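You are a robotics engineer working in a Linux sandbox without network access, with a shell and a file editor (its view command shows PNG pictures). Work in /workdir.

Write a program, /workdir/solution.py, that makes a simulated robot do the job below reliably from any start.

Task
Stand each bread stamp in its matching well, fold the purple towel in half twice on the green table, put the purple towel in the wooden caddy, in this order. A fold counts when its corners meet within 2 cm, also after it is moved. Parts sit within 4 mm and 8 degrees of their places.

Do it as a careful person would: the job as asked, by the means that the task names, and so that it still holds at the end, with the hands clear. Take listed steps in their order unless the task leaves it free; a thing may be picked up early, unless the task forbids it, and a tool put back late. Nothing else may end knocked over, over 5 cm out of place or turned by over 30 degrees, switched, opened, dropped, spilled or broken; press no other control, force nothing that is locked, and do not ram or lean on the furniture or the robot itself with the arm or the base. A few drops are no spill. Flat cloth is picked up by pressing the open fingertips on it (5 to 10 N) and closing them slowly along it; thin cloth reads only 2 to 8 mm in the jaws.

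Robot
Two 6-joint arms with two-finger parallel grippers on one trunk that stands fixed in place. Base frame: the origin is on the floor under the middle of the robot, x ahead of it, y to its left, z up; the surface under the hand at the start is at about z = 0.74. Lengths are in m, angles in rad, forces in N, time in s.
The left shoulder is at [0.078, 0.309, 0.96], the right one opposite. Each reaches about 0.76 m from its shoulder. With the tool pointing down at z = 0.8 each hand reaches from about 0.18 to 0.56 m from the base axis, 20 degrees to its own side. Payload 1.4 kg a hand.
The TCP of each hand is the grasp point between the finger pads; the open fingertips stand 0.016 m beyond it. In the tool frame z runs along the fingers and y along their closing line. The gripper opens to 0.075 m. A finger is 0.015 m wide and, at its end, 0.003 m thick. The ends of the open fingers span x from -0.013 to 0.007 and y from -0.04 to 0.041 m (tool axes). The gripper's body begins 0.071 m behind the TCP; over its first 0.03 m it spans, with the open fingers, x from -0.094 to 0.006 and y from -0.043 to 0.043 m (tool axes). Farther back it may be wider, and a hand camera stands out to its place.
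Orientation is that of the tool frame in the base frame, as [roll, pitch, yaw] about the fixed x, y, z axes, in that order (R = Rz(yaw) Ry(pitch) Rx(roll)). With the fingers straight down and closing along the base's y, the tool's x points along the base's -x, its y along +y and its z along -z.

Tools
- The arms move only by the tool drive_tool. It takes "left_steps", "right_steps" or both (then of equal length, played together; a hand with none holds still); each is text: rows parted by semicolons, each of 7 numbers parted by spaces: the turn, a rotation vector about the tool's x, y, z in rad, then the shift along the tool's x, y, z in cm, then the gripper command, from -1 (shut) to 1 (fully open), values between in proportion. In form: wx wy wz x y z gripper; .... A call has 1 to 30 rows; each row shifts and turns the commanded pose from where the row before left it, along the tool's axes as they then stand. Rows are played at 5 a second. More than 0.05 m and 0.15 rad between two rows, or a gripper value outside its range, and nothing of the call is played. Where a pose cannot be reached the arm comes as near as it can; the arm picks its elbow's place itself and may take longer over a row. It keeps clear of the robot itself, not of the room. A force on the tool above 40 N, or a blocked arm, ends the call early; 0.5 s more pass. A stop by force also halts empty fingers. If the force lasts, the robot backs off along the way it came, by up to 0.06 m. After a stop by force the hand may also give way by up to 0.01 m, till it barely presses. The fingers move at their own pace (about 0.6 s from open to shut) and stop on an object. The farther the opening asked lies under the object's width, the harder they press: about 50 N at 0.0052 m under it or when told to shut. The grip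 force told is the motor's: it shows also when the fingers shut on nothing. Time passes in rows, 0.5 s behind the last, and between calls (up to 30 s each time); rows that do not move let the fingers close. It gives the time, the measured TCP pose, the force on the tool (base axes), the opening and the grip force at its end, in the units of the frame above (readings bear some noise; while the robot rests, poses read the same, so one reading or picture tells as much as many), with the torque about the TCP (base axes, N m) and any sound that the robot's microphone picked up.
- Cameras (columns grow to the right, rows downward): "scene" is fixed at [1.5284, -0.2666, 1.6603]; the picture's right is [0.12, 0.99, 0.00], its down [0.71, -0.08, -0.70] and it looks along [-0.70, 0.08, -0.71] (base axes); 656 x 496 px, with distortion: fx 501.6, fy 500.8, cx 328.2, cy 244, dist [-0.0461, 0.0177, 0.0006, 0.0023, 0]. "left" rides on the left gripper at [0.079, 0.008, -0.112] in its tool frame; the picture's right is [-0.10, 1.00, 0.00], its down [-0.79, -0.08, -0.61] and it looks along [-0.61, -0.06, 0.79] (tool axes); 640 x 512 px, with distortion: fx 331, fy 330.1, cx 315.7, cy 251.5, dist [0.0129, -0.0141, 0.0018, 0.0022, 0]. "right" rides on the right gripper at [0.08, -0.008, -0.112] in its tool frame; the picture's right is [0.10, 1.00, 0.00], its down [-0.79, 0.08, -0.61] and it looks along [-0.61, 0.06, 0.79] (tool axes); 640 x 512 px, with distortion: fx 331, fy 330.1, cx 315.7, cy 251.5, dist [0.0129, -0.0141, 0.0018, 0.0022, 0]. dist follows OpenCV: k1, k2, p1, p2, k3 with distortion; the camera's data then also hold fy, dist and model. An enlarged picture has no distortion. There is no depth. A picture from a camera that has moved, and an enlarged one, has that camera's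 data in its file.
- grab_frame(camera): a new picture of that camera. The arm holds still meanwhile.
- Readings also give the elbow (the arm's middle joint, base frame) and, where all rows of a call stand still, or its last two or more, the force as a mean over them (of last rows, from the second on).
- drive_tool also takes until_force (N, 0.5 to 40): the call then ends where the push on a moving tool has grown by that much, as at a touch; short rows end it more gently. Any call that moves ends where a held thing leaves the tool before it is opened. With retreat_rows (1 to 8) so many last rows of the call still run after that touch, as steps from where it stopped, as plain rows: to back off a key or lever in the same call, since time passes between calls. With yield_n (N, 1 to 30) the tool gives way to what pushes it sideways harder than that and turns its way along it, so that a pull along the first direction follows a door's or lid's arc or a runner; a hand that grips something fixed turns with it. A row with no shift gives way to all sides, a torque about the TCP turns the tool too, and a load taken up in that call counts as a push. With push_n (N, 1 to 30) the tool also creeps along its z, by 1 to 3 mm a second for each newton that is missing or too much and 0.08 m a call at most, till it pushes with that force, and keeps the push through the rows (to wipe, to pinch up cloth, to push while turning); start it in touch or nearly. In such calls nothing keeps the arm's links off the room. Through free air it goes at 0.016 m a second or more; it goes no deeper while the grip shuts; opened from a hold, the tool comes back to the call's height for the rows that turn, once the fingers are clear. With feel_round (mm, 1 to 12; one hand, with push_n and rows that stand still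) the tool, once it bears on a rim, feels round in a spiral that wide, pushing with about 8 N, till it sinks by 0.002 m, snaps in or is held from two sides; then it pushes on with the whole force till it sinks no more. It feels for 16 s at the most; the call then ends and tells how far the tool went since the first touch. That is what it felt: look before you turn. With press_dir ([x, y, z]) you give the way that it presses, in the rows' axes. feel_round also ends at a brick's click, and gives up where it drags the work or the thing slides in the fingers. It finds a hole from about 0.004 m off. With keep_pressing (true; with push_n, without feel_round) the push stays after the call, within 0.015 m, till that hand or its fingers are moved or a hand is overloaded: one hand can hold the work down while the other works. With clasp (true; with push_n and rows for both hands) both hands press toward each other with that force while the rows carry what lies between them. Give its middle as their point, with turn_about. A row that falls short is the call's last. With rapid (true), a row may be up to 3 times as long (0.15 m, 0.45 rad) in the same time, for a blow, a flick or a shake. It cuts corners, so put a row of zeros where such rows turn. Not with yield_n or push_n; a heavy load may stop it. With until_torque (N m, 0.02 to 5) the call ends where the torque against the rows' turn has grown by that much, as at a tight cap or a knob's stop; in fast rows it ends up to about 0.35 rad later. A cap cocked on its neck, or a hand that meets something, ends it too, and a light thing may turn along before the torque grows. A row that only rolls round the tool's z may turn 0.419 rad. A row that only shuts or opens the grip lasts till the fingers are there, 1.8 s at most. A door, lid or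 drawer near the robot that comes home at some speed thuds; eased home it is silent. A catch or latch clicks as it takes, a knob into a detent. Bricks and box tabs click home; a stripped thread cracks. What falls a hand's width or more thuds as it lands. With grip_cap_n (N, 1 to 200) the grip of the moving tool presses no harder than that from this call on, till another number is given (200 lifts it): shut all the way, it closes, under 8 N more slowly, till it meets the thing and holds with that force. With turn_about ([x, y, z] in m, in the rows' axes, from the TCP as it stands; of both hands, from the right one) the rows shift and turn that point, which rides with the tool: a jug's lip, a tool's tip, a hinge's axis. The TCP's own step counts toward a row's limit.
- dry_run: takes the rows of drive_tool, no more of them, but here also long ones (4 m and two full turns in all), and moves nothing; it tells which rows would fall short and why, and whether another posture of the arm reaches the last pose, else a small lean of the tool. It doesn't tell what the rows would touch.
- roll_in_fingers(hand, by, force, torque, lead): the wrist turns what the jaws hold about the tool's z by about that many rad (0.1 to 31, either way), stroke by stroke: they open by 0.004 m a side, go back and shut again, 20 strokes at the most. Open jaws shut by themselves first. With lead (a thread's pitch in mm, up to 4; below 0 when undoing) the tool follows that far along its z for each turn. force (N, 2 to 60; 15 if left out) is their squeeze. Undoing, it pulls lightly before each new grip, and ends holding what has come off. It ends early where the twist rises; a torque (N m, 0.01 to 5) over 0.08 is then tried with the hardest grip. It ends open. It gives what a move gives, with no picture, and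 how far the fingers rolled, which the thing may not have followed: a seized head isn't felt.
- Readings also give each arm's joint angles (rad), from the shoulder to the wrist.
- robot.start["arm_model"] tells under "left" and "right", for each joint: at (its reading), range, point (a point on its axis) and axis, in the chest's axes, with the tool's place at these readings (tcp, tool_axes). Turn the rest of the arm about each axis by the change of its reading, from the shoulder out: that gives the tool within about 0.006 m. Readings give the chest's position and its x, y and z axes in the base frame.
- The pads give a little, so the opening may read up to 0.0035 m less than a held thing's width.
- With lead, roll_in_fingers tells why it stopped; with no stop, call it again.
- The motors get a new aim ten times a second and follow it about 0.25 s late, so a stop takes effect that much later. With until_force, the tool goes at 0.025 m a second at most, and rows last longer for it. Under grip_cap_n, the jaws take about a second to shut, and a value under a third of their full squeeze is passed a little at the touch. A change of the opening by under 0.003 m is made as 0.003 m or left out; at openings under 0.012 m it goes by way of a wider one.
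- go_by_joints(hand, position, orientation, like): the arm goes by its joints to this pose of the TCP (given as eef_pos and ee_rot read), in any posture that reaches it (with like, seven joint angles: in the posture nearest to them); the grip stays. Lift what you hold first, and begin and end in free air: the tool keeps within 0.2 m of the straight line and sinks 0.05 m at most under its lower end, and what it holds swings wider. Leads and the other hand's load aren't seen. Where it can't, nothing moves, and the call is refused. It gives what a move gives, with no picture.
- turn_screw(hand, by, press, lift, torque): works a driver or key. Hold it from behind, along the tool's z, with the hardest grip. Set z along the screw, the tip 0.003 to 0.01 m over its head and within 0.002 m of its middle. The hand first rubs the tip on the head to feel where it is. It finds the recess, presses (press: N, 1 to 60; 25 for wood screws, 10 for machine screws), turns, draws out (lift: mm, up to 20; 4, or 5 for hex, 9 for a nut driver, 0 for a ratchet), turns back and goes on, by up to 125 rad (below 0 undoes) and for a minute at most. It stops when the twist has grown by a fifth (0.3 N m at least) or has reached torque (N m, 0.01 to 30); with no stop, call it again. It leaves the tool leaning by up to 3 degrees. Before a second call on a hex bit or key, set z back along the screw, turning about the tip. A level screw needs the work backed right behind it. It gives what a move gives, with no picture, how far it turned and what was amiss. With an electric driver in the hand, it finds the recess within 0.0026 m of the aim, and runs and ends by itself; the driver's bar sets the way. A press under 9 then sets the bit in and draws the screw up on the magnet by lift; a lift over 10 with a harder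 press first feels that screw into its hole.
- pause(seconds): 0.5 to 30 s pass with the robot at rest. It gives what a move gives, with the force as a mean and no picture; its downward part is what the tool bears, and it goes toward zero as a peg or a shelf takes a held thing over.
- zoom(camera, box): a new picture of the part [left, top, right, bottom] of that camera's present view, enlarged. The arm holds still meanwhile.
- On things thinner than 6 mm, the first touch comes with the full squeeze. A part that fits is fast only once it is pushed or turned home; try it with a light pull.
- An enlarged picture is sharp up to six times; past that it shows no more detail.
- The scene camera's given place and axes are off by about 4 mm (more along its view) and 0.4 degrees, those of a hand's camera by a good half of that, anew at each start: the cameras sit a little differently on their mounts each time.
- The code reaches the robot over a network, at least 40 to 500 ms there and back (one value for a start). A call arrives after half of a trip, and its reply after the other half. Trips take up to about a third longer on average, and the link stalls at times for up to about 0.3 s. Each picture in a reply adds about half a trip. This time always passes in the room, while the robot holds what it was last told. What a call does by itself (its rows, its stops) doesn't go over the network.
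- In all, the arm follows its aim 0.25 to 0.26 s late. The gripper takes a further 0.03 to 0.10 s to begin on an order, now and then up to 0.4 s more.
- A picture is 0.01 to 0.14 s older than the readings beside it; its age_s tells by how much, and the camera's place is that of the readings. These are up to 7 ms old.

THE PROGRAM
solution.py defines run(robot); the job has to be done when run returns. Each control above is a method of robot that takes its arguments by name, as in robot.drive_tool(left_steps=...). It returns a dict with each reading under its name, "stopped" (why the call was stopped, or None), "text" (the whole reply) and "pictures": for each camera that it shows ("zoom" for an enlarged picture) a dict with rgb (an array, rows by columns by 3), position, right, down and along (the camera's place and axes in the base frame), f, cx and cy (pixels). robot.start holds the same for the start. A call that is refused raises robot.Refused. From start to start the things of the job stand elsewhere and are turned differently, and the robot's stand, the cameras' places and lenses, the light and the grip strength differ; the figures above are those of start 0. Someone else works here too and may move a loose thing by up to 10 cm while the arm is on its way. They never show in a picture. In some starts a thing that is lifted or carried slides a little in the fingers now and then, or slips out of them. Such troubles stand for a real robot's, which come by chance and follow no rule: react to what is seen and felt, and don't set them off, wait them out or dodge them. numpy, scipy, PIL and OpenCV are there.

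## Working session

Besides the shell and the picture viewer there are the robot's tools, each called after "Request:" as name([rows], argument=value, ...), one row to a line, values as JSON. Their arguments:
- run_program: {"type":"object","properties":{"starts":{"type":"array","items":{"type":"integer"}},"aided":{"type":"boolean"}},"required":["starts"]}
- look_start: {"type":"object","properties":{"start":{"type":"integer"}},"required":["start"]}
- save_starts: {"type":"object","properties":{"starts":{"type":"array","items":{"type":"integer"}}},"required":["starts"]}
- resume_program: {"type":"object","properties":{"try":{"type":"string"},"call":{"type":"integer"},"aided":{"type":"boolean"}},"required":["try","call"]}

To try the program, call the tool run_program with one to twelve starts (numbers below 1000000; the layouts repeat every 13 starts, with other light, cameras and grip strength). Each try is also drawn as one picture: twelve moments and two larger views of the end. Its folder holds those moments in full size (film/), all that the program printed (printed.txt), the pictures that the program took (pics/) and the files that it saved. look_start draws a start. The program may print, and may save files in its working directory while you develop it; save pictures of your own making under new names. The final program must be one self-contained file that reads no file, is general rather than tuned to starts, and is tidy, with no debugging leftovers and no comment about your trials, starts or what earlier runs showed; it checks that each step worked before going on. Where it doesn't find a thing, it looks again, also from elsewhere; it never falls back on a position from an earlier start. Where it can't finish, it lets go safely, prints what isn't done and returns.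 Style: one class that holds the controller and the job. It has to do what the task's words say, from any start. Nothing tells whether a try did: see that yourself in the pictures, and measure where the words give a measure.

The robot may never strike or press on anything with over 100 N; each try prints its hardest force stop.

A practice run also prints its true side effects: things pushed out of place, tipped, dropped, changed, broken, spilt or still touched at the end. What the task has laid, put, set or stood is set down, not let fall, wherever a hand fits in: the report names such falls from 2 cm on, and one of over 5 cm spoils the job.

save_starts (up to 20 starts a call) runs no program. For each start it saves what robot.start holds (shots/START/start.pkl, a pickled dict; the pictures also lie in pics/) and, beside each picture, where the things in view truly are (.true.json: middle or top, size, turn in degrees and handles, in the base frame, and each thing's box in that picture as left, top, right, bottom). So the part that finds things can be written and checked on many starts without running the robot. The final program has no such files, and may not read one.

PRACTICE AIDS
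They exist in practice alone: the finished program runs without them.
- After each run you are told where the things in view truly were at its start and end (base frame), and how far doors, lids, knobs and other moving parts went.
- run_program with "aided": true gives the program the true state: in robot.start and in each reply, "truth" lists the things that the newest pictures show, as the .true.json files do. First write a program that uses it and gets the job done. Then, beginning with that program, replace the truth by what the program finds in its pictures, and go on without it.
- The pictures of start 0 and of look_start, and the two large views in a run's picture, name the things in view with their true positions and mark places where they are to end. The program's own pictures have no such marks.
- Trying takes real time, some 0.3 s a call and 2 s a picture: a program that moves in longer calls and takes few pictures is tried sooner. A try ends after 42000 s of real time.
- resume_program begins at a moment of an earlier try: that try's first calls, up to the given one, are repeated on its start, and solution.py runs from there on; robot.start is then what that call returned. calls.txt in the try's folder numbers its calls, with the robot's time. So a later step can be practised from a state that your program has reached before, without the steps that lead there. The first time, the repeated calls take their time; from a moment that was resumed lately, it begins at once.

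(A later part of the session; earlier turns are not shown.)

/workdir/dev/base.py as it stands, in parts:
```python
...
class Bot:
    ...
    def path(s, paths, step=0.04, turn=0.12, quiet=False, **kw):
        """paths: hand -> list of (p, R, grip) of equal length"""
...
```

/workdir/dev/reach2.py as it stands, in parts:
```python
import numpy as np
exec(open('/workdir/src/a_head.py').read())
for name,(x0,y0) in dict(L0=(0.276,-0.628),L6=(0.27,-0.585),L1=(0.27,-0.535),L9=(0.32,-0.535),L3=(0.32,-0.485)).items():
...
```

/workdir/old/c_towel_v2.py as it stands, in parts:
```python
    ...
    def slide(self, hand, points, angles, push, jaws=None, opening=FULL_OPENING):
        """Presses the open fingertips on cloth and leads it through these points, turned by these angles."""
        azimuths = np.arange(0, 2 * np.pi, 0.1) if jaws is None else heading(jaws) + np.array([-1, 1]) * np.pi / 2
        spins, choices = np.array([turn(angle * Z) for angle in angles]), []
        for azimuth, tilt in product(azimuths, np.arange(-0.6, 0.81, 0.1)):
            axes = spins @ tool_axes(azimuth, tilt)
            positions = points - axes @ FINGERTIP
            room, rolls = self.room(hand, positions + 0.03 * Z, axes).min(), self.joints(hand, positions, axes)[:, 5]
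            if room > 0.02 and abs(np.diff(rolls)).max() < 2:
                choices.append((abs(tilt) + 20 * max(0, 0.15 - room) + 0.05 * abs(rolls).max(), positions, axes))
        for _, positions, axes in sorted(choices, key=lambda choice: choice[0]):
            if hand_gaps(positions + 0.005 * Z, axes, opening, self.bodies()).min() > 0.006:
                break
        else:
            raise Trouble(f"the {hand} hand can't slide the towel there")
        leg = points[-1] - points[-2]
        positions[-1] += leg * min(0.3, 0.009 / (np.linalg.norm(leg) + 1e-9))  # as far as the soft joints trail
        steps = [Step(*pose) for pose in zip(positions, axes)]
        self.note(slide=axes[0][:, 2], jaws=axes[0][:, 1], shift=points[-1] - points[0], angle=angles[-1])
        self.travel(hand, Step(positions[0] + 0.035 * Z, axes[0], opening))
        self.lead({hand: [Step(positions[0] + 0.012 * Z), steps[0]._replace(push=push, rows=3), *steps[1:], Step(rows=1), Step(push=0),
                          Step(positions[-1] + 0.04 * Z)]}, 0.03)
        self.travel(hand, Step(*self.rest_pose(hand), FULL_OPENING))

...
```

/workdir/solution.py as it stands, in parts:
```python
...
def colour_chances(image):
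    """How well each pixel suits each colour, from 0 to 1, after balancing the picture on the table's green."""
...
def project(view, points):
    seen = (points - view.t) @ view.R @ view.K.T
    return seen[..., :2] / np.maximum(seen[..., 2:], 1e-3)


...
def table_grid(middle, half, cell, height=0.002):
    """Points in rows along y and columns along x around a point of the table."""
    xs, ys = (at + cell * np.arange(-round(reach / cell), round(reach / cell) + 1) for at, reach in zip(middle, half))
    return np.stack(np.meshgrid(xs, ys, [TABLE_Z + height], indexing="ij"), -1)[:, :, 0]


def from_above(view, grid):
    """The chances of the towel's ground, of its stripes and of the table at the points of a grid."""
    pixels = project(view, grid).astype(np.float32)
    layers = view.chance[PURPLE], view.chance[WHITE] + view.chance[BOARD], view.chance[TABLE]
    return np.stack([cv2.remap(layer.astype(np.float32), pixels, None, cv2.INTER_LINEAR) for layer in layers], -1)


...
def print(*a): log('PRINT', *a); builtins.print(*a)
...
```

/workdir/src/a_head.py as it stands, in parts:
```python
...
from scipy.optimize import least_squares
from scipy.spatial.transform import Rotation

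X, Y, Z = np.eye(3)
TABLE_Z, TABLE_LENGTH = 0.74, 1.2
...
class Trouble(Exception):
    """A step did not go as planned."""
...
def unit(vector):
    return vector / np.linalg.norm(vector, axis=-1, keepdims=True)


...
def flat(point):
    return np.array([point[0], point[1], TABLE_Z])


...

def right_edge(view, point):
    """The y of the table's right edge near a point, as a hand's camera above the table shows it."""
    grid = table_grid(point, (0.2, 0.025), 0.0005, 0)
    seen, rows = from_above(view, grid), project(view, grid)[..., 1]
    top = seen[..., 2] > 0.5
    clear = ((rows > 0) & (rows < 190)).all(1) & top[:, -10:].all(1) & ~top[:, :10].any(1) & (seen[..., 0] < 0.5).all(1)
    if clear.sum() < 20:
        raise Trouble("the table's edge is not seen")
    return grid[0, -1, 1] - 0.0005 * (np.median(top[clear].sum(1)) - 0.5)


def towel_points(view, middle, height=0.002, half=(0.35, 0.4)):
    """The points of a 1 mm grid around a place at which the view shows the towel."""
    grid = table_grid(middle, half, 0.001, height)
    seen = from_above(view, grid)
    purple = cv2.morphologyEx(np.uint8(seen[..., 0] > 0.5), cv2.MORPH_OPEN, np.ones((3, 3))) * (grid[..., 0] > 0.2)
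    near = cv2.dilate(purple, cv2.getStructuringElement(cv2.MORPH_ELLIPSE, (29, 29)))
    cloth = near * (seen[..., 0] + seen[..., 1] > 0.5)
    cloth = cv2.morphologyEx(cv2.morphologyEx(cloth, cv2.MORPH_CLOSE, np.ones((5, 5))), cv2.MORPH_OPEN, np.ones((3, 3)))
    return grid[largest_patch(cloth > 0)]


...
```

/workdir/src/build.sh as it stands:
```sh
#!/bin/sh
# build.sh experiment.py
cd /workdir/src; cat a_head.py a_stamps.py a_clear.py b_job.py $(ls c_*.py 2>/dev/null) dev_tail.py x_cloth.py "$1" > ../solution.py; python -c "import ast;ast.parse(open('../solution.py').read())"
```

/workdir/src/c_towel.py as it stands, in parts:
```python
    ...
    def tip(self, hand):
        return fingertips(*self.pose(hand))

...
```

```bash
cd /workdir && cat src/c_towel.py
```

```text
    # ---- handling cloth

    def tip(self, hand):
        return fingertips(*self.pose(hand))

    def leaning(self, hand, point, axes, way, *rest, **named):
        """The step to a point with the fingers leaned toward a way as little as the arm's reach allows."""
        for lean in np.arange(0, 1.2, 0.02):
            step = tips_at(point, turn(lean * np.cross(way, Z)) @ axes, *rest, **named)
            if self.room(hand, *step[:2]) > 0.06:
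                return step
        raise Trouble(f"the {hand} hand can't reach {point.round(2)}")

    def reaching(self, hand, point, axes, *rest, **named):
        return self.leaning(hand, point, axes, unit(flat(point) - flat(shoulder(hand))), *rest, **named)

    def check_hold(self, *hands):
        if min(self.width(hand) for hand in hands) < 0.0012:
            raise Trouble("the towel is not in the fingers")

    def pinch(self, spots, axes, gap, inward=np.zeros(3), rise=0.0):
        """Presses the open fingertips on the cloth and closes them along it; returns where they hold it.

        At an edge, the outer finger slides on the table to catch every layer, while the one that lies
        inward, higher by rise, stays still so that the layers don't slide on each other.
        """
        ways = {hand: level(heading(axes[hand][:, 1])) * np.sign(axes[hand][:, 1] @ inward) for hand in spots}
        aims, misses, push = dict(spots), dict.fromkeys(spots, 0), 4 if rise else 7

        def at(hand, height, opening, *rest):
            lean = turn(min(0.2, rise / max(opening, 0.02)) * np.cross(ways[hand], Z))
            return tips_at(aims[hand] + height * Z + ways[hand] * (gap - opening) / 2, lean @ axes[hand], opening, *rest)

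        for _ in range(3):
            aims = {hand: aims[hand] - misses[hand] for hand in spots}
            self.lead({hand: [at(hand, 0.015 + 2 * rise, gap, 0), at(hand, 0.006, gap), at(hand, -0.001, gap, 4, 2)] for hand in spots})
            misses = {hand: flat(self.tip(hand)) - spots[hand] for hand in spots}
            self.note(misses=list(misses.values()))
            if max(abs(misses[hand] @ axes[hand][:, 1]) for hand in spots) < (0.004 if rise else 0.0025):
                break
        aims = {hand: aims[hand] + 0.008 * ways[hand] for hand in spots}
        for opening in np.linspace(gap, 0.017, 4 if rise else 2)[1:]:
            for _ in range(3):  # cloth that springs up between the jaws can stop the call
                if not self.drive({hand: [Step(opening=max(opening, self.width(hand)), push=push), at(hand, -0.001, opening, push, 3 if rise else 6)]
                                   for hand in spots}):
                    break
            for hand in spots:
                lag = (gap - self.width(hand)) / 2 - (self.tip(hand) - spots[hand] - misses[hand]) @ ways[hand]
                aims[hand] = aims[hand] + np.clip(lag, -0.008, 0.008) * ways[hand]
                self.note(lag=lag, z=self.tip(hand)[2])
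        self.drive({hand: [at(hand, -0.001, 0.0, push), Step(rows=3)] for hand in spots}, grip_cap_n=40)
        bites = {hand: flat(self.tip(hand)) for hand in spots}
        self.note(off=[bites[hand] - (spots[hand] + misses[hand] + ways[hand] * gap / 2) for hand in spots], w=[self.width(hand) for hand in spots], grip=[self.reading[hand + '_grip_force'] for hand in spots])
        for _ in range(3):
            weak = [hand for hand in spots if self.reading[hand + "_grip_force"] < 10]
            if weak:
                self.drive({hand: [tips_at(bites[hand], self.goal[hand].axes, push=0)] for hand in spots})
                self.drive({hand: [Step(opening=self.width(hand) + 0.004), Step(opening=0.0), Step(rows=2)] for hand in weak})
                self.note(w=[self.width(hand) for hand in spots], grip=[self.reading[hand + '_grip_force'] for hand in spots])
        self.check_hold(*spots)
        return bites

    def slide(self, hand, points, angles, push, jaws=None, opening=FULL_OPENING, exact=False):
        """Presses the open fingertips on cloth and leads it through these points, turned by these angles."""
        azimuths = np.arange(0, 2 * np.pi, 0.1) if jaws is None else heading(jaws) + np.array([-1, 1]) * np.pi / 2
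        spins, choices = np.array([turn(angle * Z) for angle in angles]), []
        for azimuth, tilt in product(azimuths, np.arange(-0.6, 0.81, 0.1)):
            axes = spins @ tool_axes(azimuth, tilt)
            positions = points - axes @ FINGERTIP
            room, rolls = self.room(hand, positions + 0.03 * Z, axes).min(), self.joints(hand, positions, axes)[:, 5]
            if room > 0.02 and abs(np.diff(rolls)).max() < 2:
                choices.append((abs(tilt) + 20 * max(0, 0.15 - room) + 0.05 * abs(rolls).max(), positions, axes))
        for _, positions, axes in sorted(choices, key=lambda choice: choice[0]):
            if hand_gaps(positions + 0.005 * Z, axes, opening, self.bodies()).min() > 0.006:
                break
        else:
            raise Trouble(f"the {hand} hand can't slide the towel there")
        leg = points[-1] - points[-2]
        positions[-1] += leg * min(0.3, (0.005 if exact else 0.009) / (np.linalg.norm(leg) + 1e-9))  # as far as the soft joints trail
        steps = [Step(*pose) for pose in zip(positions, axes)]
        self.note(slide=axes[0][:, 2], jaws=axes[0][:, 1], shift=points[-1] - points[0], angle=angles[-1])
        self.travel(hand, Step(positions[0] + 0.035 * Z, axes[0], opening))
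        self.lead({hand: [Step(positions[0] + 0.012 * Z), steps[0]._replace(push=push, rows=3)]}, 0.03)
        end = self.tip(hand) + points[-1] - points[0]
        self.lead({hand: [*steps[1:], Step(rows=1)]}, 0.03)
        for _ in range(4 * exact):
            lack = (end - self.tip(hand)) @ unit(leg)
            self.note(lack=lack)
            if lack < 0.0012:
                break
            self.lead({hand: [Step(self.goal[hand].position + (lack + 0.001) * unit(leg), rows=2)]})
        self.lead({hand: [Step(self.pose(hand)[0], push=0, rows=2), Step(self.pose(hand)[0] + 0.04 * Z)]}, 0.03)
        self.travel(hand, Step(*self.rest_pose(hand), FULL_OPENING))

    # ---- finding the towel

    def find_towel(self):
        """The open towel's middle and the directions of its sides, from its far edge."""
        for width in (0.75, 1.0):
            middle = self.table_corner + [0.2, 0.28, 0]
            view = self.scene_view(middle, width)
            points = towel_points(view, middle)
            if len(points) > 0.55 * TOWEL_WIDTH * TOWEL_LENGTH * 1e6:
                far_left, far_right = corner_of(points, X + Y), corner_of(points, X - Y)
                along = unit(far_left - far_right)
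                across = np.cross(along, Z)
                whole = np.linalg.norm(far_left - far_right) > TOWEL_LENGTH - 0.015
                far = (far_left + far_right) / 2 if whole else far_left - TOWEL_LENGTH / 2 * along
                return Record(view=view, middle=far - TOWEL_WIDTH / 2 * across, across=across, along=along, whole=whole)
        raise Trouble("the towel is not seen lying open")

    def find_folded(self, middle, width, way, height=0.003):
        """The rectangle around the folded towel. It is looked for around a point, then all over its side of the table."""
        for middle, width in ((middle, width), (self.table_corner + [0.2, 0.39, 0], 1.0)):
            view = self.scene_view(middle, width)
            points = towel_points(view, middle, height)
            points = points[points[:, 1] > self.table_corner[1]]
            pixels = project(view, points)
            if len(points) > 0.12 * TOWEL_WIDTH * TOWEL_LENGTH * 1e6 and (pixels > 4).all() and (pixels < np.array(view.image.shape[1::-1]) - 5).all():
                return rectangle_of(points, way)
        raise Trouble("the towel is not seen")

    def find_strip(self):
        strip = self.find_folded(self.table_corner + [0.1, 0.29, 0], 0.7, Y)
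        if strip.breadth > 0.2 or strip.length < 0.3:
            raise Trouble("the towel does not lie folded once")
        return strip

    def find_packet(self, middle, height=0.003):
        """The twice folded towel, whose length points to its loop."""
        packet = self.find_folded(middle, 0.5, self.loop, height)
        if packet.breadth > 0.22 or packet.length > 0.3:
            raise Trouble("the towel does not lie folded twice")
        self.loop = packet.along
        return packet

    # ---- folding

    def drag_towel(self, towel, shift):
        """Slides the open towel by the side that leads."""
        spots = [towel.middle + (TOWEL_LENGTH / 2 - 0.05) * np.sign(shift @ towel.along) * towel.along + part * towel.across
                 for part in np.arange(-0.11, 0.111, 0.01)]
        for spot in sorted(spots, key=lambda spot: -unit(spot - towel.middle) @ shift):
            ends = np.array([spot, spot + shift])
            if ends[:, 0].min() > self.table_corner[0] + 0.035:
                with suppress(Trouble):
                    return self.slide(RIGHT, ends - 0.002 * Z, [0, 0], 5, towel.along, 0.05)
        raise Trouble("the towel can't be slid within reach")

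    def middle_grips(self, towel, shift=0):
        """Where and how the hands would take the open towel's long middle line, and how far they have to lean for it."""
        spots = {hand: towel.middle + shift + SIDE[hand] * HALF_SPAN * towel.along for hand in SIDE}
        if min(spot[0] for spot in spots.values()) > self.table_corner[0] + 0.045:
            with suppress(Trouble):
                axes = {hand: self.leaning(hand, spots[hand] + 0.03 * Z, tool_axes(heading(-towel.along), 0), -towel.along).axes for hand in SIDE}
                return spots, axes, np.arccos(min(-one[2, 2] for one in axes.values()))
        return spots, None, np.pi

    def towel_within_reach(self):
        """Slides the towel till both hands reach its long middle line; returns it with their spots and axes."""
        for _ in range(4):
            towel = self.find_towel()
            spots, axes, lean = self.middle_grips(towel)
            self.note(lean=lean)
            if towel.whole and lean < 0.53:
                return towel, spots, axes
            aside = self.caddy.t[1] - 0.17 - TOWEL_LENGTH / 2 * towel.along[1] - TOWEL_WIDTH / 2 * abs(towel.across[1]) - towel.middle[1]
            shifts = [aside * Y + ahead * X for ahead in np.arange(-0.07, 0.071, 0.01)]
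            self.drag_towel(towel, min(shifts, key=lambda shift: max(0.4, self.middle_grips(towel, shift)[2]) + 2 * abs(shift[0])))
        raise Trouble("the towel does not come within reach")

    def fold_lengthwise(self):
        """Lifts the towel by its long middle line, so that the halves hang together, and draws it back onto the table."""
        towel, spots, axes = self.towel_within_reach()
        self.lead(self.swing({hand: tips_at(spots[hand] + 0.03 * Z, axes[hand], 0.04) for hand in SIDE}))
        for hand in SIDE:
            shift, score = cloth_shift(self.hand_view(hand), towel.view, spots[hand])
            self.note(shift=shift, score=score)
            if score < 0.7 or abs(shift).max() > 0.015:
                raise Trouble("the towel is not where it was")
            spots[hand] = spots[hand] + shift
        self.pinch(spots, axes, 0.04)
        edge = flat([self.table_corner[0], self.caddy.t[1] - 0.41])

        def held(hand, ahead, height, *rest, **named):
            straight = turn(-heading(towel.across) * Z) @ axes[hand]
            return self.leaning(hand, edge + [ahead, SIDE[hand] * HALF_SPAN, height], straight, -Y, *rest, **named)

        self.lead({hand: [tips_at(spots[hand] + 0.02 * Z, axes[hand], push=0, rows=2), held(hand, towel.middle[0] - edge[0] - 0.06, 0.13),
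                          held(hand, -0.03, 0.17), held(hand, -0.03, 0.05)] for hand in SIDE}, 0.03)
        self.note(w=[self.width(hand) for hand in SIDE], grip=[self.reading[hand + '_grip_force'] for hand in SIDE])
        self.lead({hand: [held(hand, 0.09, 0.035), held(hand, 0.16, 0.015), held(hand, 0.172, 0.012, 0.024, rows=2),
                          held(hand, 0.19, 0.012, rows=2), held(hand, 0.18, 0.065)] for hand in SIDE}, 0.02)
        self.park(*SIDE)
        self.find_strip()

    def see_hem(self, strip):
        """The open corner of the strip's right hem and the point to grip, as the right hand sees them. Also notes the table's edge."""
        rough = strip.middle + (strip.length / 2 - TOWEL_LENGTH) * strip.along
        view = self.look_at(RIGHT, flat([rough[0] + 0.03, self.table_corner[1] + 0.04]), 0.27)
        self.table_corner[1] = right_edge(view, self.table_corner + 0.2 * X)
        points = towel_points(view, rough, 0.002)
        corner = corner_of(points, -strip.along - strip.across)
        hem = border_of(points, corner + 0.068 * strip.across, -strip.along)
        self.note(rough=rough, corner=corner, hem=hem, edge=self.table_corner[1])
        return corner, hem, np.linalg.norm(hem - rough) < 0.025

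    def hem_over_edge(self):
        """Slides the strip till its right hem juts past the table's edge, but not so far as to droop."""
        for slides in range(6):
            strip = self.find_strip()
            hem, seen = strip.middle + (strip.length / 2 - TOWEL_LENGTH - 0.005) * strip.along, False
            if -0.012 < hem[1] + OVERHANG - self.table_corner[1] < 0.13:
                corner, close, seen = self.see_hem(strip)
                hem[1] = close[1] if seen else hem[1]
            goal, angle = self.table_corner + [0.1, -OVERHANG, 0], angle_between(strip.along, Y)
            self.note(length=strip.length, breadth=strip.breadth, angle=angle, miss=hem - goal)
            if seen and abs(angle) < 0.1 and (abs(hem - goal) < [0.02, 0.003 + 0.0005 * slides, 1]).all():
                return strip, corner, close
            lead = 0.13 if hem[1] > goal[1] - 0.03 else 0.33
            self.slide(RIGHT, np.array([hem + lead * strip.along, goal + lead * Y]), [0, angle], 5, X, 0.06, exact=True)
        raise Trouble("the strip does not come to the table's edge")

    def scoop(self, hem):
        """Brings one finger up the table's side under the jutting hem and shuts the jaws on both layers; returns the hand's tilt."""
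        edge = flat([hem[0], self.table_corner[1]])

        def lower_tip(out, up, lean, opening, **named):
            axes = turn(lean * X) @ tool_axes(0, tilt)
            return tips_at(edge - out * Y + up * Z + opening / 2 * axes[:, 1], axes, opening, **named)

        for tilt in np.arange(0.25, 0.9, 0.02):
            around = [lower_tip(0.026, 0.02, 0.4, 0.066), lower_tip(0.025, -0.02, 0.52, 0.066), lower_tip(0.001, -0.028, 0.7, 0.066)]
            up = [lower_tip(0.001, -0.008, 0.7, 0.04), lower_tip(0, 0.002, 0.7, 0.016), Step(rows=1)]
            shut = lower_tip(0, 0.002, 0.7, 0.0, rows=3)
            if min(self.room(RIGHT, *step[:2]) for step in (*around, shut)) > 0.06:
                break
        self.travel(RIGHT, around[0])
        self.lead({RIGHT: around[1:]}, 0.02)
        self.show(RIGHT, tag=tilt)
        self.lead({RIGHT: up}, 0.01)
        self.show(RIGHT)
        self.drive({RIGHT: [shut, Step(rows=3)]}, grip_cap_n=40)
        self.show(RIGHT)
        self.check_hold(RIGHT)
        return tilt

    def fold_across(self):
        """Takes the strip's right hem by its faces and lays it on the left one."""
        strip, corner, hem = self.hem_over_edge()
        along, across, tilt = strip.along, strip.across, self.scoop(hem)
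        start = flat(self.tip(RIGHT))
        bite, aside = self.table_corner[1] - hem[1], (start - corner) @ across

        def held(point, height, lean, *rest, **named):
            return self.leaning(RIGHT, point + height * Z, turn(lean * X) @ tool_axes(0, tilt), X, *rest, **named)

        self.lead({RIGHT: [held(start + 0.005 * along, 0.03, 0.6), held(start + 0.04 * along, 0.08, 0.3), held(start + 0.12 * along, 0.14, 0)]}, 0.03)
        self.check_hold(RIGHT)
        tail = corner_of(strip.points, along - across)
        tail = corner_of(towel_points(self.scene_view(tail, 0.4), tail, 0.002, (0.05, 0.05)), along - across)
        end = tail + (aside + ACROSS) * across - (bite + ALONG) * along
        self.note(bite=bite, aside=aside, tail=tail, end=end, w=self.width(RIGHT)); self.raw('RES up', tail)
        self.lead({RIGHT: [held(end - 0.19 * along, 0.145, -0.35), held(end - 0.11 * along, 0.1, -0.55), held(end - 0.04 * along, 0.045, -0.7),
                           held(end - 0.005 * along, 0.028, -0.7), held(end, 0.018, -0.7), Step(rows=1)]}, 0.025)
        self.check_hold(RIGHT)
        self.note(miss=self.tip(RIGHT) - end, w=self.width(RIGHT))
        self.lead({RIGHT: [Step(opening=0.016, rows=3), held(end + 0.032 * along, 0.022, -0.7), held(end + 0.035 * along, 0.1, -0.3)]}, 0.02)
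        self.park(RIGHT)
        self.loop = -along
        self.find_packet(end - 0.1 * along)

    # ---- stowing

    def in_caddy(self, x, y, height=0.0):
        return placed(self.caddy, np.array([x, y, height]))

    def packet_to_caddy(self):
        """Turns the folded towel so that its closed corner leads, and slides it to the caddy's side."""
        middle = self.table_corner + [0.1, 0.33, 0]
        for _ in range(6):
            packet = self.find_packet(middle)
            goal, way = self.in_caddy(0.05, -0.305), turn(-0.58 * Z) @ self.caddy.R[:, 1]
            middle, angle = packet.middle, angle_between(packet.along, way)
            self.note(length=packet.length, breadth=packet.breadth, miss=middle - goal, angle=angle)
            if np.linalg.norm(middle - goal) < 0.016 and -0.08 < angle < 0.15:
                return packet
            if abs(angle) > 0.5:
                goal = flat([self.table_corner[0] + 0.15, self.caddy.t[1] - 0.37])
            parts = np.linspace(0, 1, 7)
            self.slide(RIGHT, middle + np.minimum(1, 3 * parts if abs(angle) > 0.5 else parts)[:, None] * (goal - middle) + 0.003 * Z,
                       parts * (angle + np.clip(0.1 * angle, -0.06, 0.06)), 6)
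            middle, self.loop = goal, way
        raise Trouble("the folded towel does not come to the caddy")

    def draw_in(self):
        """Takes the folded towel by its loop, draws it over the caddy's wall and turns it into the compartment."""
        packet = self.packet_to_caddy()
        along, closed = packet.along, -packet.across
        side = border_of(packet.points, packet.middle + 0.06 * along, closed)
        edge = border_of(packet.points, side - 0.025 * closed, along, 0.01)
        axes = self.leaning(LEFT, edge + 0.03 * Z - 0.017 * along, tool_axes(heading(-closed), 0), -closed).axes
        self.travel(LEFT, self.reaching(LEFT, edge + 0.03 * (closed - along) + 0.08 * Z, axes, 0.052))
        points = towel_points(self.hand_view(LEFT), edge, 0.01)
        close = border_of(points, edge, along, 0.01)
        self.note(edge=edge, close=close, side=border_of(points, side, closed, 0.01) - side, axes=axes[:, 2])
        if np.linalg.norm(close - edge) > 0.025 or np.linalg.norm(border_of(points, side, closed, 0.01) - side) > 0.02:
            raise Trouble("the towel is not where it was")
        bite = self.pinch({LEFT: close - 0.017 * along}, {LEFT: axes}, 0.052, -along, 0.006)[LEFT]
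        axes, angle = self.goal[LEFT].axes, angle_between(along, self.caddy.R[:, 0])

        def held(point, part=0, *rest, **named):
            return self.reaching(LEFT, point, turn(part * angle * Z) @ axes, *rest, **named)

        self.go(held(bite + 0.02 * Z, push=0, rows=2), held(bite + 0.06 * Z), pace=0.025)
        self.peek(bite, "up")
        height = 0.068
        for x, y in ((0.025, -0.135), (0.015, -0.1), (0.008, -0.065)):
            self.go(held(self.in_caddy(x, y, height)), pace=0.02)
            self.check_hold(LEFT)
            if self.follow_caddy(self.scene_view(self.well(WHITE), 0.55)) > 0.005:  # a low layer pushes at the wall
                height += 0.03
                self.go(held(self.in_caddy(x, y - 0.03, height)), pace=0.02)
        self.go(held(self.in_caddy(0, -0.01, 0.04), 0.2), held(self.in_caddy(0.028, 0.014, 0.03), 0.65),
                held(self.in_caddy(0.076, 0.014, 0.022), 1.1), pace=0.02)
        self.loop = self.caddy.R[:, 0]
        self.peek(self.in_caddy(0, -0.05), "turned")
        self.go(Step(opening=0.03, rows=2), Step(rows=1), held(self.in_caddy(0.076, 0, 0.15), 1.1))
        self.park(LEFT)

    def stow_towel(self):
        """Brings the folded towel into the caddy and slides it till it lies clear of the walls."""
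        if self.loop @ self.caddy.R[:, 0] < 0.9:
            self.draw_in()
        for slides in range(4):
            goal = self.in_caddy(0.002, -0.034)
            packet = self.find_packet(goal, 0.012)
            angle, miss = angle_between(packet.along, self.caddy.R[:, 0]), np.linalg.norm(packet.middle - goal)
            self.note(length=packet.length, breadth=packet.breadth, miss=packet.middle - goal, angle=angle)
            if miss + 0.1 * abs(angle) < 0.012 + 0.004 * slides:
                return
            if slides < 3:
                self.slide(LEFT, np.array([packet.middle, goal]) + 0.011 * Z, [0, 1.1 * angle], 7)
        raise Trouble("the towel does not lie flat in the caddy")
```

```bash
cd /workdir && cat src/dev_tail.py src/e66.py src/e76.py; cat src/res.sh src/cl.sh src/st.sh; cat points.txt
```

```text
import builtins, os, pickle, time
np.set_printoptions(precision=4, suppress=True, linewidth=170)
def log(*a):
    with open('log.txt', 'a') as f: builtins.print(*a, file=f)
def things(r): return {t['name'] + ('_top' if 'top' in t else ''): t for t in r.get('truth', [])}
def start_no(): return int(os.getcwd().split('start')[-1].split('_')[0])
class Spy:
    def __init__(s, robot): s.r = robot; s.start = robot.start; s.Refused = robot.Refused; s.truth = things(robot.start); s.n = 0; s.pics = []
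    def __getattr__(s, name):
        def call(**kw):
            r = getattr(s.r, name)(**kw); s.n += 1; s.truth.update(things(r)); s.last = r
            x = [l for l in r['text'].split('\n') if not l.startswith(('left_', 'right_', 'chest', 'clock', 'left joints', 'right joints'))]
            if any(x) and name == "drive_tool": log('  TEXT', s.n, ' '.join(x)[:300])
            if 'out of reach' in r['text']: log('  ROWS', {k: str(v)[:300] for k, v in kw.items()}, r['text'])
            return r
        return call
class Dev(Job):
    def __init__(s, robot):
        super().__init__(Spy(robot))
    def drive(s, *a, **k):
        r = super().drive(*a, **k)
        if s.overview is not None: s.save()
        return r
    def show(s, *hands, tag=''):
        for h in hands:
            p, R = s.pose(h); g, G = s.goal[h][:2]
            dq = joints_of(h, *s.read_pose(h))[0] - joints_of(h, *s.aim[h])[0]
            log(tag, '#%d' % s.robot.n, h[0], 't', s.reading['clock'], p, 'err', ((p - g) * 1000).round(1), np.degrees(G @ turn_between(G, R)).round(1), 'dq', (dq * 1000).round(), 'F', s.reading[h + '_force'], 'w', s.width(h), s.reading[h + '_grip_force'])
    def towel(s, tag=''):
        t = s.robot.truth['purple towel']
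        C = np.array(t['own_corners']); D = np.linalg.norm(C[:, None] - C[None], axis=2)
        u = unit((np.array(t['centre']) - C.mean(0)) * [1, 1, 0]); a = turn(-0.62 * Z) @ u; rel = (C[:0:-1] - C[0]) @ np.array([a, -np.cross(a, Z), Z]).T
        if D.max() < 0.09: log('TOWEL', tag, '#%d' % s.robot.n, 'at', C[0].round(3), 'loop,closed,up', *(rel * 1000).round().astype(int), 'max', round(D.max() * 1000), 'top', t['top_z'], 'open', t['lies_open'])
        else: log('TOWEL', tag, '#%d' % s.robot.n, C.round(3).tolist(), '1-0, 2-3', *((C[[1, 2]] - C[[0, 3]]) * 1000).round().astype(int), 'top', t['top_z'], 'open', t['lies_open'])
        return C
    def save(s, name='state.pkl'):
        pickle.dump({k: v for k, v in s.__dict__.items() if k not in ('robot', 'reading', 'fit_log') and not k.startswith('overview')} | dict(goal={h: tuple(g) for h, g in s.goal.items()}, overview=Record(K=s.overview.K, R=s.overview.R, t=s.overview.t, image=np.zeros((*s.overview.image.shape[:2], 0)))), open('%03d_' % s.robot.n + name, 'wb'))
    def load(s, f):
        d = pickle.load(open(f, 'rb')); s.__dict__.update(d)
        s.goal = {h: Step(*g) for h, g in d['goal'].items()}; s.overview.image = np.zeros((496, 656, 0))
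    def z(s, p, w=0.6, tag=''):
        s.scene_view(np.array(p, float), w); return s.towel(tag)

def dry(j, plans):
    aim, goal = dict(j.aim), dict(j.goal)
    k = {h + '_steps': ';'.join(j.row_to(h, s._replace(opening=0.0)) for s in plans[h]) for h in plans}
    j.aim, j.goal = aim, goal
    return j.robot.dry_run(**k)
Dev.note = lambda s, **k: log('  note', '#%d' % s.robot.n, ' '.join(f'{a} {np.round(b, 4)}' for a, b in k.items()))
def _peek(s, p, tag, w=0.4):
    s.z(p, w, tag); log('    widths', s.width(LEFT), s.width(RIGHT))
Dev.peek = _peek
def _find_folded(s, *a, **k):
    P = Job.find_folded(s, *a, **k); s.towel('seen'); s.save(); return P
Dev.find_folded = _find_folded
def _bodies(s, without=None): return Job.bodies(s, without) + getattr(s, 'virtual', [])
Dev.bodies = _bodies
def fake_stamps(s):
    s.stamps = {}; s.virtual = [s.in_its_well(k) for k in range(5)]; s.board = board_body(s.caddy.R, placed(s.caddy, np.array([0.02, 0.21, 0])))
def _find_towel(s):
    T = Job.find_towel(s); C = s.towel('flat'); log('   found', T.middle, C.mean(0), heading(T.across), T.whole); return T
Dev.find_towel = _find_towel
def _calibrate(s):
    Job.calibrate(s); s.off = s.caddy.t - s.robot.truth['wooden caddy']['centre']; s.off[2] = 0; s.save()
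    log('CAL off', s.off, 'yaw', heading(s.caddy.R[:, 0]), 'corner', s.table_corner, 'chi', (s.fit_log.fun[39:] ** 2).mean().round(2), len(s.fit_log.fun), *[(s.error[h] * 1000).round().astype(int) for h in SIDE])
Dev.calibrate = _calibrate
def true_mid(s, kind):
    t = s.robot.truth.get(STAMP_NAMES[kind] + ' bread stamp')
    return (np.array(t['centre']) + s.off, t['tilt']) if t else (np.zeros(3), None)
def report(s, tag, stamp):
    c, tilt = true_mid(s, stamp.kind)
    log('   ', tag, '#%d' % s.robot.n, 't', s.reading['clock'], 'kind', stamp.kind, 'est-true', ((placed(stamp, 0.046 * Z) - c) * 1000).round(1), 'tilt', round(np.degrees(np.arccos(min(1, stamp.R[2, 2]))), 1), tilt, 'true-well', ((c - 0.046 * Z - s.well(stamp.kind)) * 1000).round(1), 'w', s.width(LEFT))
def keep(s, view, tag):
    v = Record(**{k: x for k, x in vars(view).items() if k not in ('chance', 'image')}, rgb=np.uint8(view.image.clip(0, 255).round()))
    pickle.dump(dict(view=v, truth=dict(s.robot.truth), off=getattr(s, 'off', None), caddy=s.caddy, board=s.board, stamps=s.stamps, held=s.held, pose=s.pose(LEFT), corner=s.table_corner), open('%03d_%s.view' % (s.robot.n, tag), 'wb'))
    return view
Dev.hand_view = lambda s, hand: keep(s, Job.hand_view(s, hand), hand)
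Dev.scene_view = lambda s, *a: keep(s, Job.scene_view(s, *a), 'scene')
def _survey(s):
    Job.survey(s); b = s.robot.truth['stamp board']
    log('SURVEY board', ((s.board.t - b['centre'] - s.off) * 1000).round(1), np.degrees(heading(s.board.R[:, 0])).round(1), b['yaw'] - 90)
    for st in s.stamps.values(): report(s, 'found', st)
    s.save()
Dev.survey = _survey
def _see_held(s, view, *a):
    st = Job.see_held(s, view, *a); report(s, 'held', st); return st
Dev.see_held = _see_held
def desc(A):
    az = heading(A[:, 1]) - np.pi / 2; return 'az %d tilt %d' % ((np.degrees(az) + 180) % 360 - 180, np.degrees(np.arctan2(A[:, 2] @ level(az), -A[2, 2])))
def _take(s, stamp, grasp):
    log('TAKE #%d' % s.robot.n, stamp.kind, 'cost %.2f' % grasp.cost, grasp.along, desc(grasp.step.axes), 'real %d' % (time.time() - T0)); Job.take(s, stamp, grasp)
Dev.take = _take
def _release(s, opening):
    k = s.held.kind; log('    release', desc(s.goal[LEFT].axes))
    try: Job.release(s, opening)
    finally:
        if k in s.stamps: report(s, 'SET', s.stamps[k])
    s.save()
Dev.release = _release
T0 = time.time()
def print(*a): log('PRINT', *a); builtins.print(*a)
def _settle(s, *a, **k):
    n = s.robot.n; Job.settle(s, *a, **k); log('    settle', s.robot.n - n, ((s.pose(LEFT)[0] - s.goal[LEFT].position) * 1000).round(1))
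Dev.settle = _settle
Dev.peek_hand = lambda s, tag: s.hand_view(LEFT) if getattr(s, 'verbose', 0) else None
ALONG, ACROSS = 0.002, 0.007
def _raw(j, tag, p):
    if not getattr(j, 'verbose', 0): return
    j.scene_view(np.array(p, float) + 0.08 * Y, 0.42); t = j.robot.truth['purple towel']; C = np.array(t['own_corners'])
    log(tag, '#%d' % j.robot.n, 'tip', ((j.tip(RIGHT) - j.off) * 1000).round(), *(C * 1000).round().astype(int), 'top', t['top_z'], 'w', j.width(RIGHT))
Dev.raw = _raw
P = dict(gap=0.048, out=0.01, at=0.072, rise=0.004, push=4, stages=3)
def next_trial():
    import json
    L = open('/workdir/trials.txt').read().strip().split('\n')
    open('/workdir/trials.txt', 'w').write('\n'.join(L[1:]) + '\n')
    P.update(eval('dict(' + L[0] + ')')); log('TRIAL', L[0])
def resumed(robot):
    j = Dev(robot); n = start_no()
    j.load('/workdir/runs/' + open('/workdir/points.txt').read().split('\n%d ' % n)[1].split()[0] + '_state.pkl')
    return j
def run(robot):
    j = Dev(robot); j.calibrate(); fake_stamps(j)
    for step in (j.fold_lengthwise, j.fold_across, j.stow_towel):
        log('=====', step.__name__, j.robot.n, 'real', round(time.time() - T0)); step()
    log('real', time.time() - T0)
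def run(robot):
    j = resumed(robot); j.verbose = 1
    for step in (j.fold_across, j.stow_towel):
        log('=====', step.__name__, j.robot.n, 'real', round(time.time() - T0)); step()
    log('real', time.time() - T0)
#!/bin/sh
# results of last N trials + montage of their last K pictures
cd /workdir; date; F=""; for d in $(ls -dtr runs/* | tail -${1:-1}); do echo "== $d $(grep TRIAL $d/log.txt)"; grep 'RES\|PRINT\|TEXT' $d/log.txt | tr -d '\n' | sed 's/  */ /g; s/RES/\n/g; s/$/\n/' | cut -c1-200; grep -A30 Traceback $d/printed.txt | grep -v '\^\|~~' | cut -c1-160 | tail -3; F="$F $(ls $d/pics/*.png | tail -${2:-2})"; done
python dev/mont.py a ${3:-4} ${4:-0.6} $F
#!/bin/sh
# compact cloth log
cd /workdir; date; for d in $(ls -dtr runs/* | tail -${1:-1}); do echo "== $d $(tail -n 1 $d/calls.txt)"; grep 'TOWEL seen\|TOWEL turned\|lack 0.0.* back\|lack -0.0.* back\|drift\| off \[\[.*w \|PRINT\|length.*angle\|TEXT' $d/log.txt | grep -v 'open 0.[12][0-9]* *XX' | sed 's/  */ /g; s/TOWEL seen //; s/\[\[0.*\]\] 1-0/1-0/; s/ note //; s/loop,closed,up //; s/ 0\. \]/]/g' | awk '{k=$0; sub(/^#[0-9]+/,"",k); if (k!=p) print; p=k}' | cut -c1-130; grep -A30 Traceback $d/printed.txt | grep -v '\^\|~~' | cut -c1-160 | tail -3; done
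#!/bin/sh
cd /workdir; date; for d in $(ls -d runs/* | tail -${1:-1}); do echo "== $d $(tail -n 1 $d/calls.txt)"; grep -v "${SKIP:-routes\|values}" $d/log.txt | sed 's/  */ /g' | cut -c1-170; grep -A30 Traceback $d/printed.txt | grep -v '\^\|~~' | cut -c1-160 | tail -7; done

9 092_start9/035
1 087_start1/031
6 092_start6/035
```

```bash
cd /workdir && cat runs/107_start9/log.txt | cut -c1-200; ls runs/107_start9 runs/107_start9/pics; cat dev/mont.py
```

```text
===== fold_across 0 real 7
TOWEL seen #1 [[0.338, 0.003, 0.741], [0.329, -0.005, 0.743], [0.349, -0.461, 0.743], [0.347, -0.455, 0.741]] 1-0, 2-3 [-9 -8  2] [ 2 -6  2] top 0.756 open 0.53
  note #3 rough [ 0.423  -0.4561  0.74  ] corner [ 0.3508 -0.4635  0.74  ] hem [ 0.4188 -0.4615  0.74  ] edge -0.5298
  note #3 length 0.4732 breadth 0.1623 angle -0.0446 miss [0.0008 0.0853 0.    ]
  note #3 slide [ 0.  0. -1.] jaws [1. 0. 0.] shift [ 0.005  -0.0852  0.    ] angle -0.0446
  note #3 routes 1 lack -0.006
  note #6 lack 0.0009
  note #7 routes 1 lack -0.006
TOWEL seen #9 [[0.355, -0.075, 0.741], [0.346, -0.083, 0.743], [0.351, -0.54, 0.743], [0.349, -0.534, 0.741]] 1-0, 2-3 [-9 -8  2] [ 2 -6  2] top 0.756 open 0.53
runs/107_start9:
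001_scene.view
001_state.pkl
002_state.pkl
003_right.view
004_state.pkl
005_state.pkl
006_state.pkl
007_state.pkl
008_state.pkl
009_scene.view
009_state.pkl
010_state.pkl
011_right.view
calls.txt
film
film.png
log.txt
pics
printed.txt
solution.py

runs/107_start9/pics:
048_zoom.json
048_zoom.png
051_right.json
051_right.png
059_zoom.json
059_zoom.png
061_right.json
061_right.png
import sys,cv2,numpy as np,os
def mont(files,out,cols=2,scale=1.0,label=True):
    ims=[]
    for f in files:
        im=cv2.imread(f) if isinstance(f,str) else f.copy()
        if scale!=1: im=cv2.resize(im,None,fx=scale,fy=scale,interpolation=cv2.INTER_AREA if scale<1 else cv2.INTER_CUBIC)
        if label and isinstance(f,str): cv2.putText(im,os.path.basename(f)[:-4],(4,14),0,0.45,(0,255,255),1)
        ims.append(im)
    H=max(i.shape[0] for i in ims);W=max(i.shape[1] for i in ims)
    rows=(len(ims)+cols-1)//cols
    M=np.zeros((rows*H,cols*W,3),np.uint8)
    for k,im in enumerate(ims):
        M[k//cols*H:k//cols*H+im.shape[0],k%cols*W:k%cols*W+im.shape[1]]=im
    cv2.imwrite(out,M)
if __name__=='__main__':
    mont(sys.argv[4:],'/workdir/v/'+sys.argv[1]+'.png',int(sys.argv[2]),float(sys.argv[3]))
```

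```bash
cd /workdir && cat > /tmp/t1.py <<'E'
import sys,pickle,glob
sys.path.insert(0,'/workdir')
from solution import *
def load(f):
    d=pickle.load(open(f,'rb')); v=d['view']; v.image=v.rgb.astype(np.float32); v.chance=colour_chances(v.image); return d,v
for f in ['runs/107_start9/003_right.view','runs/107_start9/011_right.view']:
    d,v=load(f)
    grid = table_grid(d['corner']+0.2*X, (0.2, 0.025), 0.0005, 0)
    seen, rows = from_above(v, grid), project(v, grid)[..., 1]
    top = seen[..., 2] > 0.5
    clear = top[:, -10:].all(1) & ~top[:, :10].any(1) & (seen[..., 0] < 0.5).all(1)
    e=grid[0,-1,1]-0.0005*(top.sum(1)-.5)
    print(f,d['off'])
    for i in range(0,len(e),30): print(grid[i,0,0].round(3),rows[i,50].round(),clear[i],(e[i]*1000).round(1))
E
python /tmp/t1.py | paste - - - - | cut -c1-200
```

```text
runs/107_start9/003_right.view [ 0.0044 -0.      0.    ]	0.322 4.0 False -512.8	0.337 27.0 True -530.8	0.352 49.0 True -530.3
0.367 69.0 True -529.8	0.382 88.0 True -529.8	0.397 105.0 True -529.8	0.412 122.0 True -529.8
0.427 137.0 True -529.3	0.442 151.0 True -529.3	0.457 165.0 True -528.8	0.472 178.0 True -528.8
0.487 190.0 True -528.3	0.502 201.0 True -528.3	0.517 212.0 True -527.8	0.532 222.0 True -527.8
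0.547 231.0 True -527.8	0.562 241.0 True -527.3	0.577 249.0 True -526.8	0.592 258.0 True -526.8
0.607 266.0 True -526.8	0.622 273.0 True -526.3	0.637 280.0 True -526.3	0.652 287.0 True -526.3
0.667 294.0 True -525.8	0.682 300.0 True -525.8	0.697 306.0 True -525.3	0.712 312.0 True -525.3
runs/107_start9/011_right.view [ 0.0044 -0.      0.    ]	0.322 -2.0 False -504.5	0.337 22.0 True -530.0	0.352 44.0 False -504.5
0.367 65.0 False -504.5	0.382 84.0 False -504.5	0.397 102.0 False -504.5	0.412 119.0 False -504.5
0.427 134.0 False -504.5	0.442 149.0 False -504.5	0.457 163.0 False -504.5	0.472 176.0 False -504.5
0.487 188.0 False -504.5	0.502 199.0 False -504.5	0.517 210.0 True -527.5	0.532 220.0 True -527.5
0.547 230.0 True -527.5	0.562 239.0 True -527.0	0.577 248.0 True -526.5	0.592 257.0 True -526.5
0.607 265.0 True -526.5	0.622 272.0 True -526.0	0.637 280.0 True -525.5	0.652 287.0 True -525.5
0.667 293.0 True -525.0	0.682 300.0 True -525.0	0.697 306.0 True -525.0	0.712 312.0 True -525.0
```

```bash
cd /workdir && python - <<'E'
import re
p='src/a_head.py'; s=open(p).read()
a=s.index('def right_edge'); b=s.index('def towel_points')
s=s[:a]+'''def right_edge(view, point):
    """The y of the table's right edge beside a point, as a hand's camera above the table shows it."""
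    grid = table_grid(point, (0.25, 0.025), 0.0005, 0)[::4]
    seen = from_above(view, grid)
    top = seen[..., 2] > 0.5
    clear = top[:, -10:].all(1) & ~top[:, :10].any(1) & (seen[..., 0] < 0.5).all(1)
    if clear.sum() < 20:
        raise Trouble("the table's edge is not seen")
    return theilslopes(grid[0, -1, 1] - 0.0005 * (top[clear].sum(1) - 0.5), grid[clear, 0, 0] - point[0])[1]


'''+s[b:]
s=s.replace("from scipy.spatial.transform import Rotation\n","from scipy.spatial.transform import Rotation\nfrom scipy.stats import theilslopes\n")
open(p,'w').write(s)
p='src/c_towel.py'; s=open(p).read()
s=s.replace("flat([rough[0] + 0.03, self.table_corner[1] + 0.04]), 0.27)","flat([rough[0], self.table_corner[1] + 0.04]), 0.28)")
s=s.replace("right_edge(view, self.table_corner + 0.2 * X)","right_edge(view, self.table_corner + 0.1 * X)")
s=s.replace("""        positions[-1] += leg * min(0.3, (0.005 if exact else 0.009) / (np.linalg.norm(leg) + 1e-9))  # as far as the soft joints trail
""","""        positions[-1] += leg * min(0.3, 0.009 / (np.linalg.norm(leg) + 1e-9))  # as far as the soft joints trail
""")
s=s.replace("end = self.tip(hand) + points[-1] - points[0]\n","end = self.tip(hand) + points[-1] - points[0] + 0.004 * unit(leg)  # the cloth yields before it follows\n")
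open(p,'w').write(s)
E
sh src/build.sh e76.py; python -c "import scipy; print(scipy.__version__)"
```

```text
1.16.1
```

Request:
resume_program(try="092_start9", call=35, aided=true)

```text
start 9: the program ran to its end; ended at 194 s after 62 calls; force stops 0; side effects: none; picture: runs/108_start9/film.png
truly, at the start (base frame, m): wooden caddy middle [0.52, 0.19, 0.755], turned 90.0 degrees; smallest bread stamp middle [0.471, 0.505, 0.754], turned -179.0 degrees; small bread stamp middle [0.665, 0.386, 0.796], turned -93.0 degrees; medium bread stamp middle [0.406, 0.4, 0.796], turned 90.0 degrees; large bread stamp middle [0.482, 0.37, 0.796], turned 176.0 degrees; largest bread stamp middle [0.574, 0.397, 0.796], turned -87.0 degrees; purple towel middle [0.511, -0.349, 0.738], its own corners [[0.709, -0.145, 0.741], [0.397, -0.094, 0.742], [0.321, -0.546, 0.73], [0.633, -0.539, 0.675]], 96% lying open; green table top [0.72, 0.07, 0.74], turned 90.0 degrees; wooden caddy top [0.52, 0.154, 0.748], turned 90.0 degrees; stamp board middle [0.54, 0.4, 0.745], turned 90.0 degrees
truly, at the end (base frame, m): wooden caddy middle [0.52, 0.19, 0.755], turned 90.0 degrees; smallest bread stamp middle [0.471, 0.505, 0.754], turned -179.0 degrees; small bread stamp middle [0.665, 0.386, 0.796], turned -93.0 degrees; medium bread stamp middle [0.406, 0.4, 0.796], turned 90.0 degrees; large bread stamp middle [0.482, 0.37, 0.796], turned 176.0 degrees; largest bread stamp middle [0.574, 0.397, 0.796], turned -87.0 degrees; purple towel middle [0.538, 0.146, 0.753], its own corners [[0.425, 0.058, 0.753], [0.427, 0.058, 0.762], [0.431, 0.092, 0.752], [0.444, 0.091, 0.754]], 27% lying open; green table top [0.72, 0.07, 0.74], turned 90.0 degrees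; wooden caddy top [0.52, 0.154, 0.748], turned 90.0 degrees; stamp board middle [0.54, 0.4, 0.745], turned 90.0 degrees
truly, parts that move: noodle machine crank turns from 0 (shut) to 360 (open) degrees: -0 at the start, -0 to -0 on the way, -0 at the end
solution.py:85: RuntimeWarning: invalid value encountered in divide
  return vector / np.linalg.norm(vector, axis=-1, keepdims=True)
```

```bash
cd /workdir && cat runs/108_start9/log.txt | grep -v routes | sed 's/  */ /g' | cut -c1-200; python dev/mont.py a 4 0.6 $(ls runs/108_start9/pics/*.png)
```

```text
===== fold_across 0 real 8
TOWEL seen #1 [[0.338, 0.003, 0.741], [0.329, -0.005, 0.743], [0.349, -0.461, 0.743], [0.347, -0.455, 0.741]] 1-0, 2-3 [-9 -8 2] [ 2 -6 2] top 0.756 open 0.53
 note #3 rough [ 0.423 -0.4561 0.74 ] corner [ 0.3423 -0.4622 0.74 ] hem [ 0.4103 -0.4614 0.74 ] edge -0.5289
 note #3 length 0.4732 breadth 0.1623 angle -0.0446 miss [0.0008 0.0844 0. ]
 note #3 slide [ 0. 0. -1.] jaws [1. 0. 0.] shift [ 0.005 -0.0843 0. ] angle -0.0446
 note #6 lack 0.0019
 note #7 lack -0.0002
TOWEL seen #10 [[0.357, -0.079, 0.741], [0.348, -0.087, 0.743], [0.352, -0.544, 0.743], [0.35, -0.538, 0.741]] 1-0, 2-3 [-9 -8 2] [ 2 -6 2] top 0.756 open 0.53
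 note #12 rough [ 0.427 -0.5403 0.74 ] corner [ 0.3471 -0.5458 0.74 ] hem [ 0.4151 -0.5462 0.74 ] edge -0.5289
 note #12 length 0.4484 breadth 0.1611 angle -0.0099 miss [ 0.0046 -0.0003 0. ]
0.27 #14 r t 98.5 [ 0.4098 -0.516 0.7445] err [ 1.8 -1.9 0. ] [-0.7 -0.1 0.1] dq [ 2. -1. -5. -6. 8. 5.] F [-7.9, 7.9, 1.9] w 0.0659 0.2
 #15 r t 100.2 [ 0.4096 -0.5346 0.7557] err [ 1.7 -2.4 -2.7] [-0.7 -0. 0.5] dq [ 3. 18. -32. 8. 10. -4.] F [-6.7, 7.2, 1.5] w 0.0172 0.4
 #16 r t 102.1 [ 0.4099 -0.5368 0.7604] err [1.9 1.5 7.2] [ 0.7 -0. -0.5] dq [ 1. -3. -18. 24. -12. 8.] F [0.0, -0.1, 3.2] w 0.0027 35.3
 note #18 bite 0.0173 aside 0.0702 tail [ 0.3485 -0.0937 0.74 ] end [ 0.4259 -0.1122 0.74 ] w 0.0027
RES up #19 tip [ 413. -407. 878.] [357 -86 741] [347 -92 743] [ 351 -417 898] [ 358 -436 891] top 0.902 w 0.0027
 note #20 miss [ 0.0024 -0.0024 0.0187] w 0.0027
TOWEL seen #23 at [ 0.357 -0.085 0.741] loop,closed,up [9 1 6] [4 5 3] [ 8 -10 2] max 15 top 0.765 open 0.27
===== stow_towel 23 real 188
TOWEL seen #24 at [ 0.357 -0.085 0.741] loop,closed,up [9 1 6] [4 5 3] [ 8 -10 2] max 15 top 0.765 open 0.27
 note #24 length 0.2362 breadth 0.1921 miss [-0.1583 -0.0858 0. ] angle 2.6175
 note #24 slide [ 0. 0. -1.] jaws [0.8835 0.4685 0. ] shift [0.056 0.0207 0. ] angle 2.6775
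TOWEL seen #30 at [ 0.467 -0.325 0.741] loop,closed,up [10 0 6] [5 5 3] [ 7 -10 2] max 14 top 0.765 open 0.27
 note #30 length 0.2462 breadth 0.1869 miss [-0.1248 -0.0795 0. ] angle -0.0599
 note #30 slide [ 0.2722 0.1151 -0.9553] jaws [-0.3894 0.9211 0. ] shift [0.1248 0.0795 0. ] angle -0.0659
TOWEL seen #36 at [ 0.584 -0.249 0.741] loop,closed,up [9 1 6] [4 4 3] [ 6 -9 2] max 13 top 0.764 open 0.28
 note #36 length 0.2326 breadth 0.1736 miss [0.0112 0.0002 0. ] angle 0.0025
 note #38 edge [0.5961 0.0122 0.74 ] close [0.5971 0.0137 0.74 ] side [ 0.0076 -0.005 0. ] axes [ 0.3559 -0.234 -0.9048]
 note #39 misses [[-0.0026 0.0002 0. ]]
 note #40 lag 0.0035 z 0.7471
 note #41 lag 0.0088 z 0.7477
 note #42 lag 0.0139 z 0.7474
 note #43 off [[ 0.0053 -0.0044 0. ]] w [0.0035] grip [36.6]
TOWEL up #45 at [ 0.594 -0.253 0.741] loop,closed,up [19 20 5] [ 7 21 3] [ 8 -9 2] max 31 top 0.814 open 0.24
 widths 0.0035 0.0749
 note #47 caddy_share 0.799 moved [0.0003 0. 0. ] shift [0 0] score 0.7407000064849854
 note #49 caddy_share 0.7795 moved [0.0002 0. 0. ] shift [0 0] score 0.7348999977111816
 note #51 caddy_share 0.7851 moved [0.0002 0. 0. ] shift [0 0] score 0.724399983882904
TOWEL turned #53 at [ 0.527 -0.027 0.741] loop,closed,up [24 31 13] [10 34 8] [ 7 -4 2] max 41 top 0.791 open 0.23
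 widths 0.0035 0.0749
TOWEL seen #56 at [ 0.527 -0.026 0.741] loop,closed,up [24 30 14] [10 34 7] [ 6 -5 3] max 40 top 0.791 open 0.24
 note #56 length 0.2277 breadth 0.1872 miss [ 0.0212 -0.0648 0. ] angle -0.6907
 note #56 slide [ 0. 0. -1.] jaws [-0.9854 0.17 0. ] shift [-0.0212 0.0648 0. ] angle -0.7597
TOWEL seen #62 at [0.425 0.058 0.753] loop,closed,up [18 34 1] [ 5 34 -1] [2 0 9] max 38 top 0.775 open 0.27
 note #62 length 0.221 breadth 0.182 miss [ 0.0055 -0.002 0. ] angle 0.001
real 567.0855400562286
```

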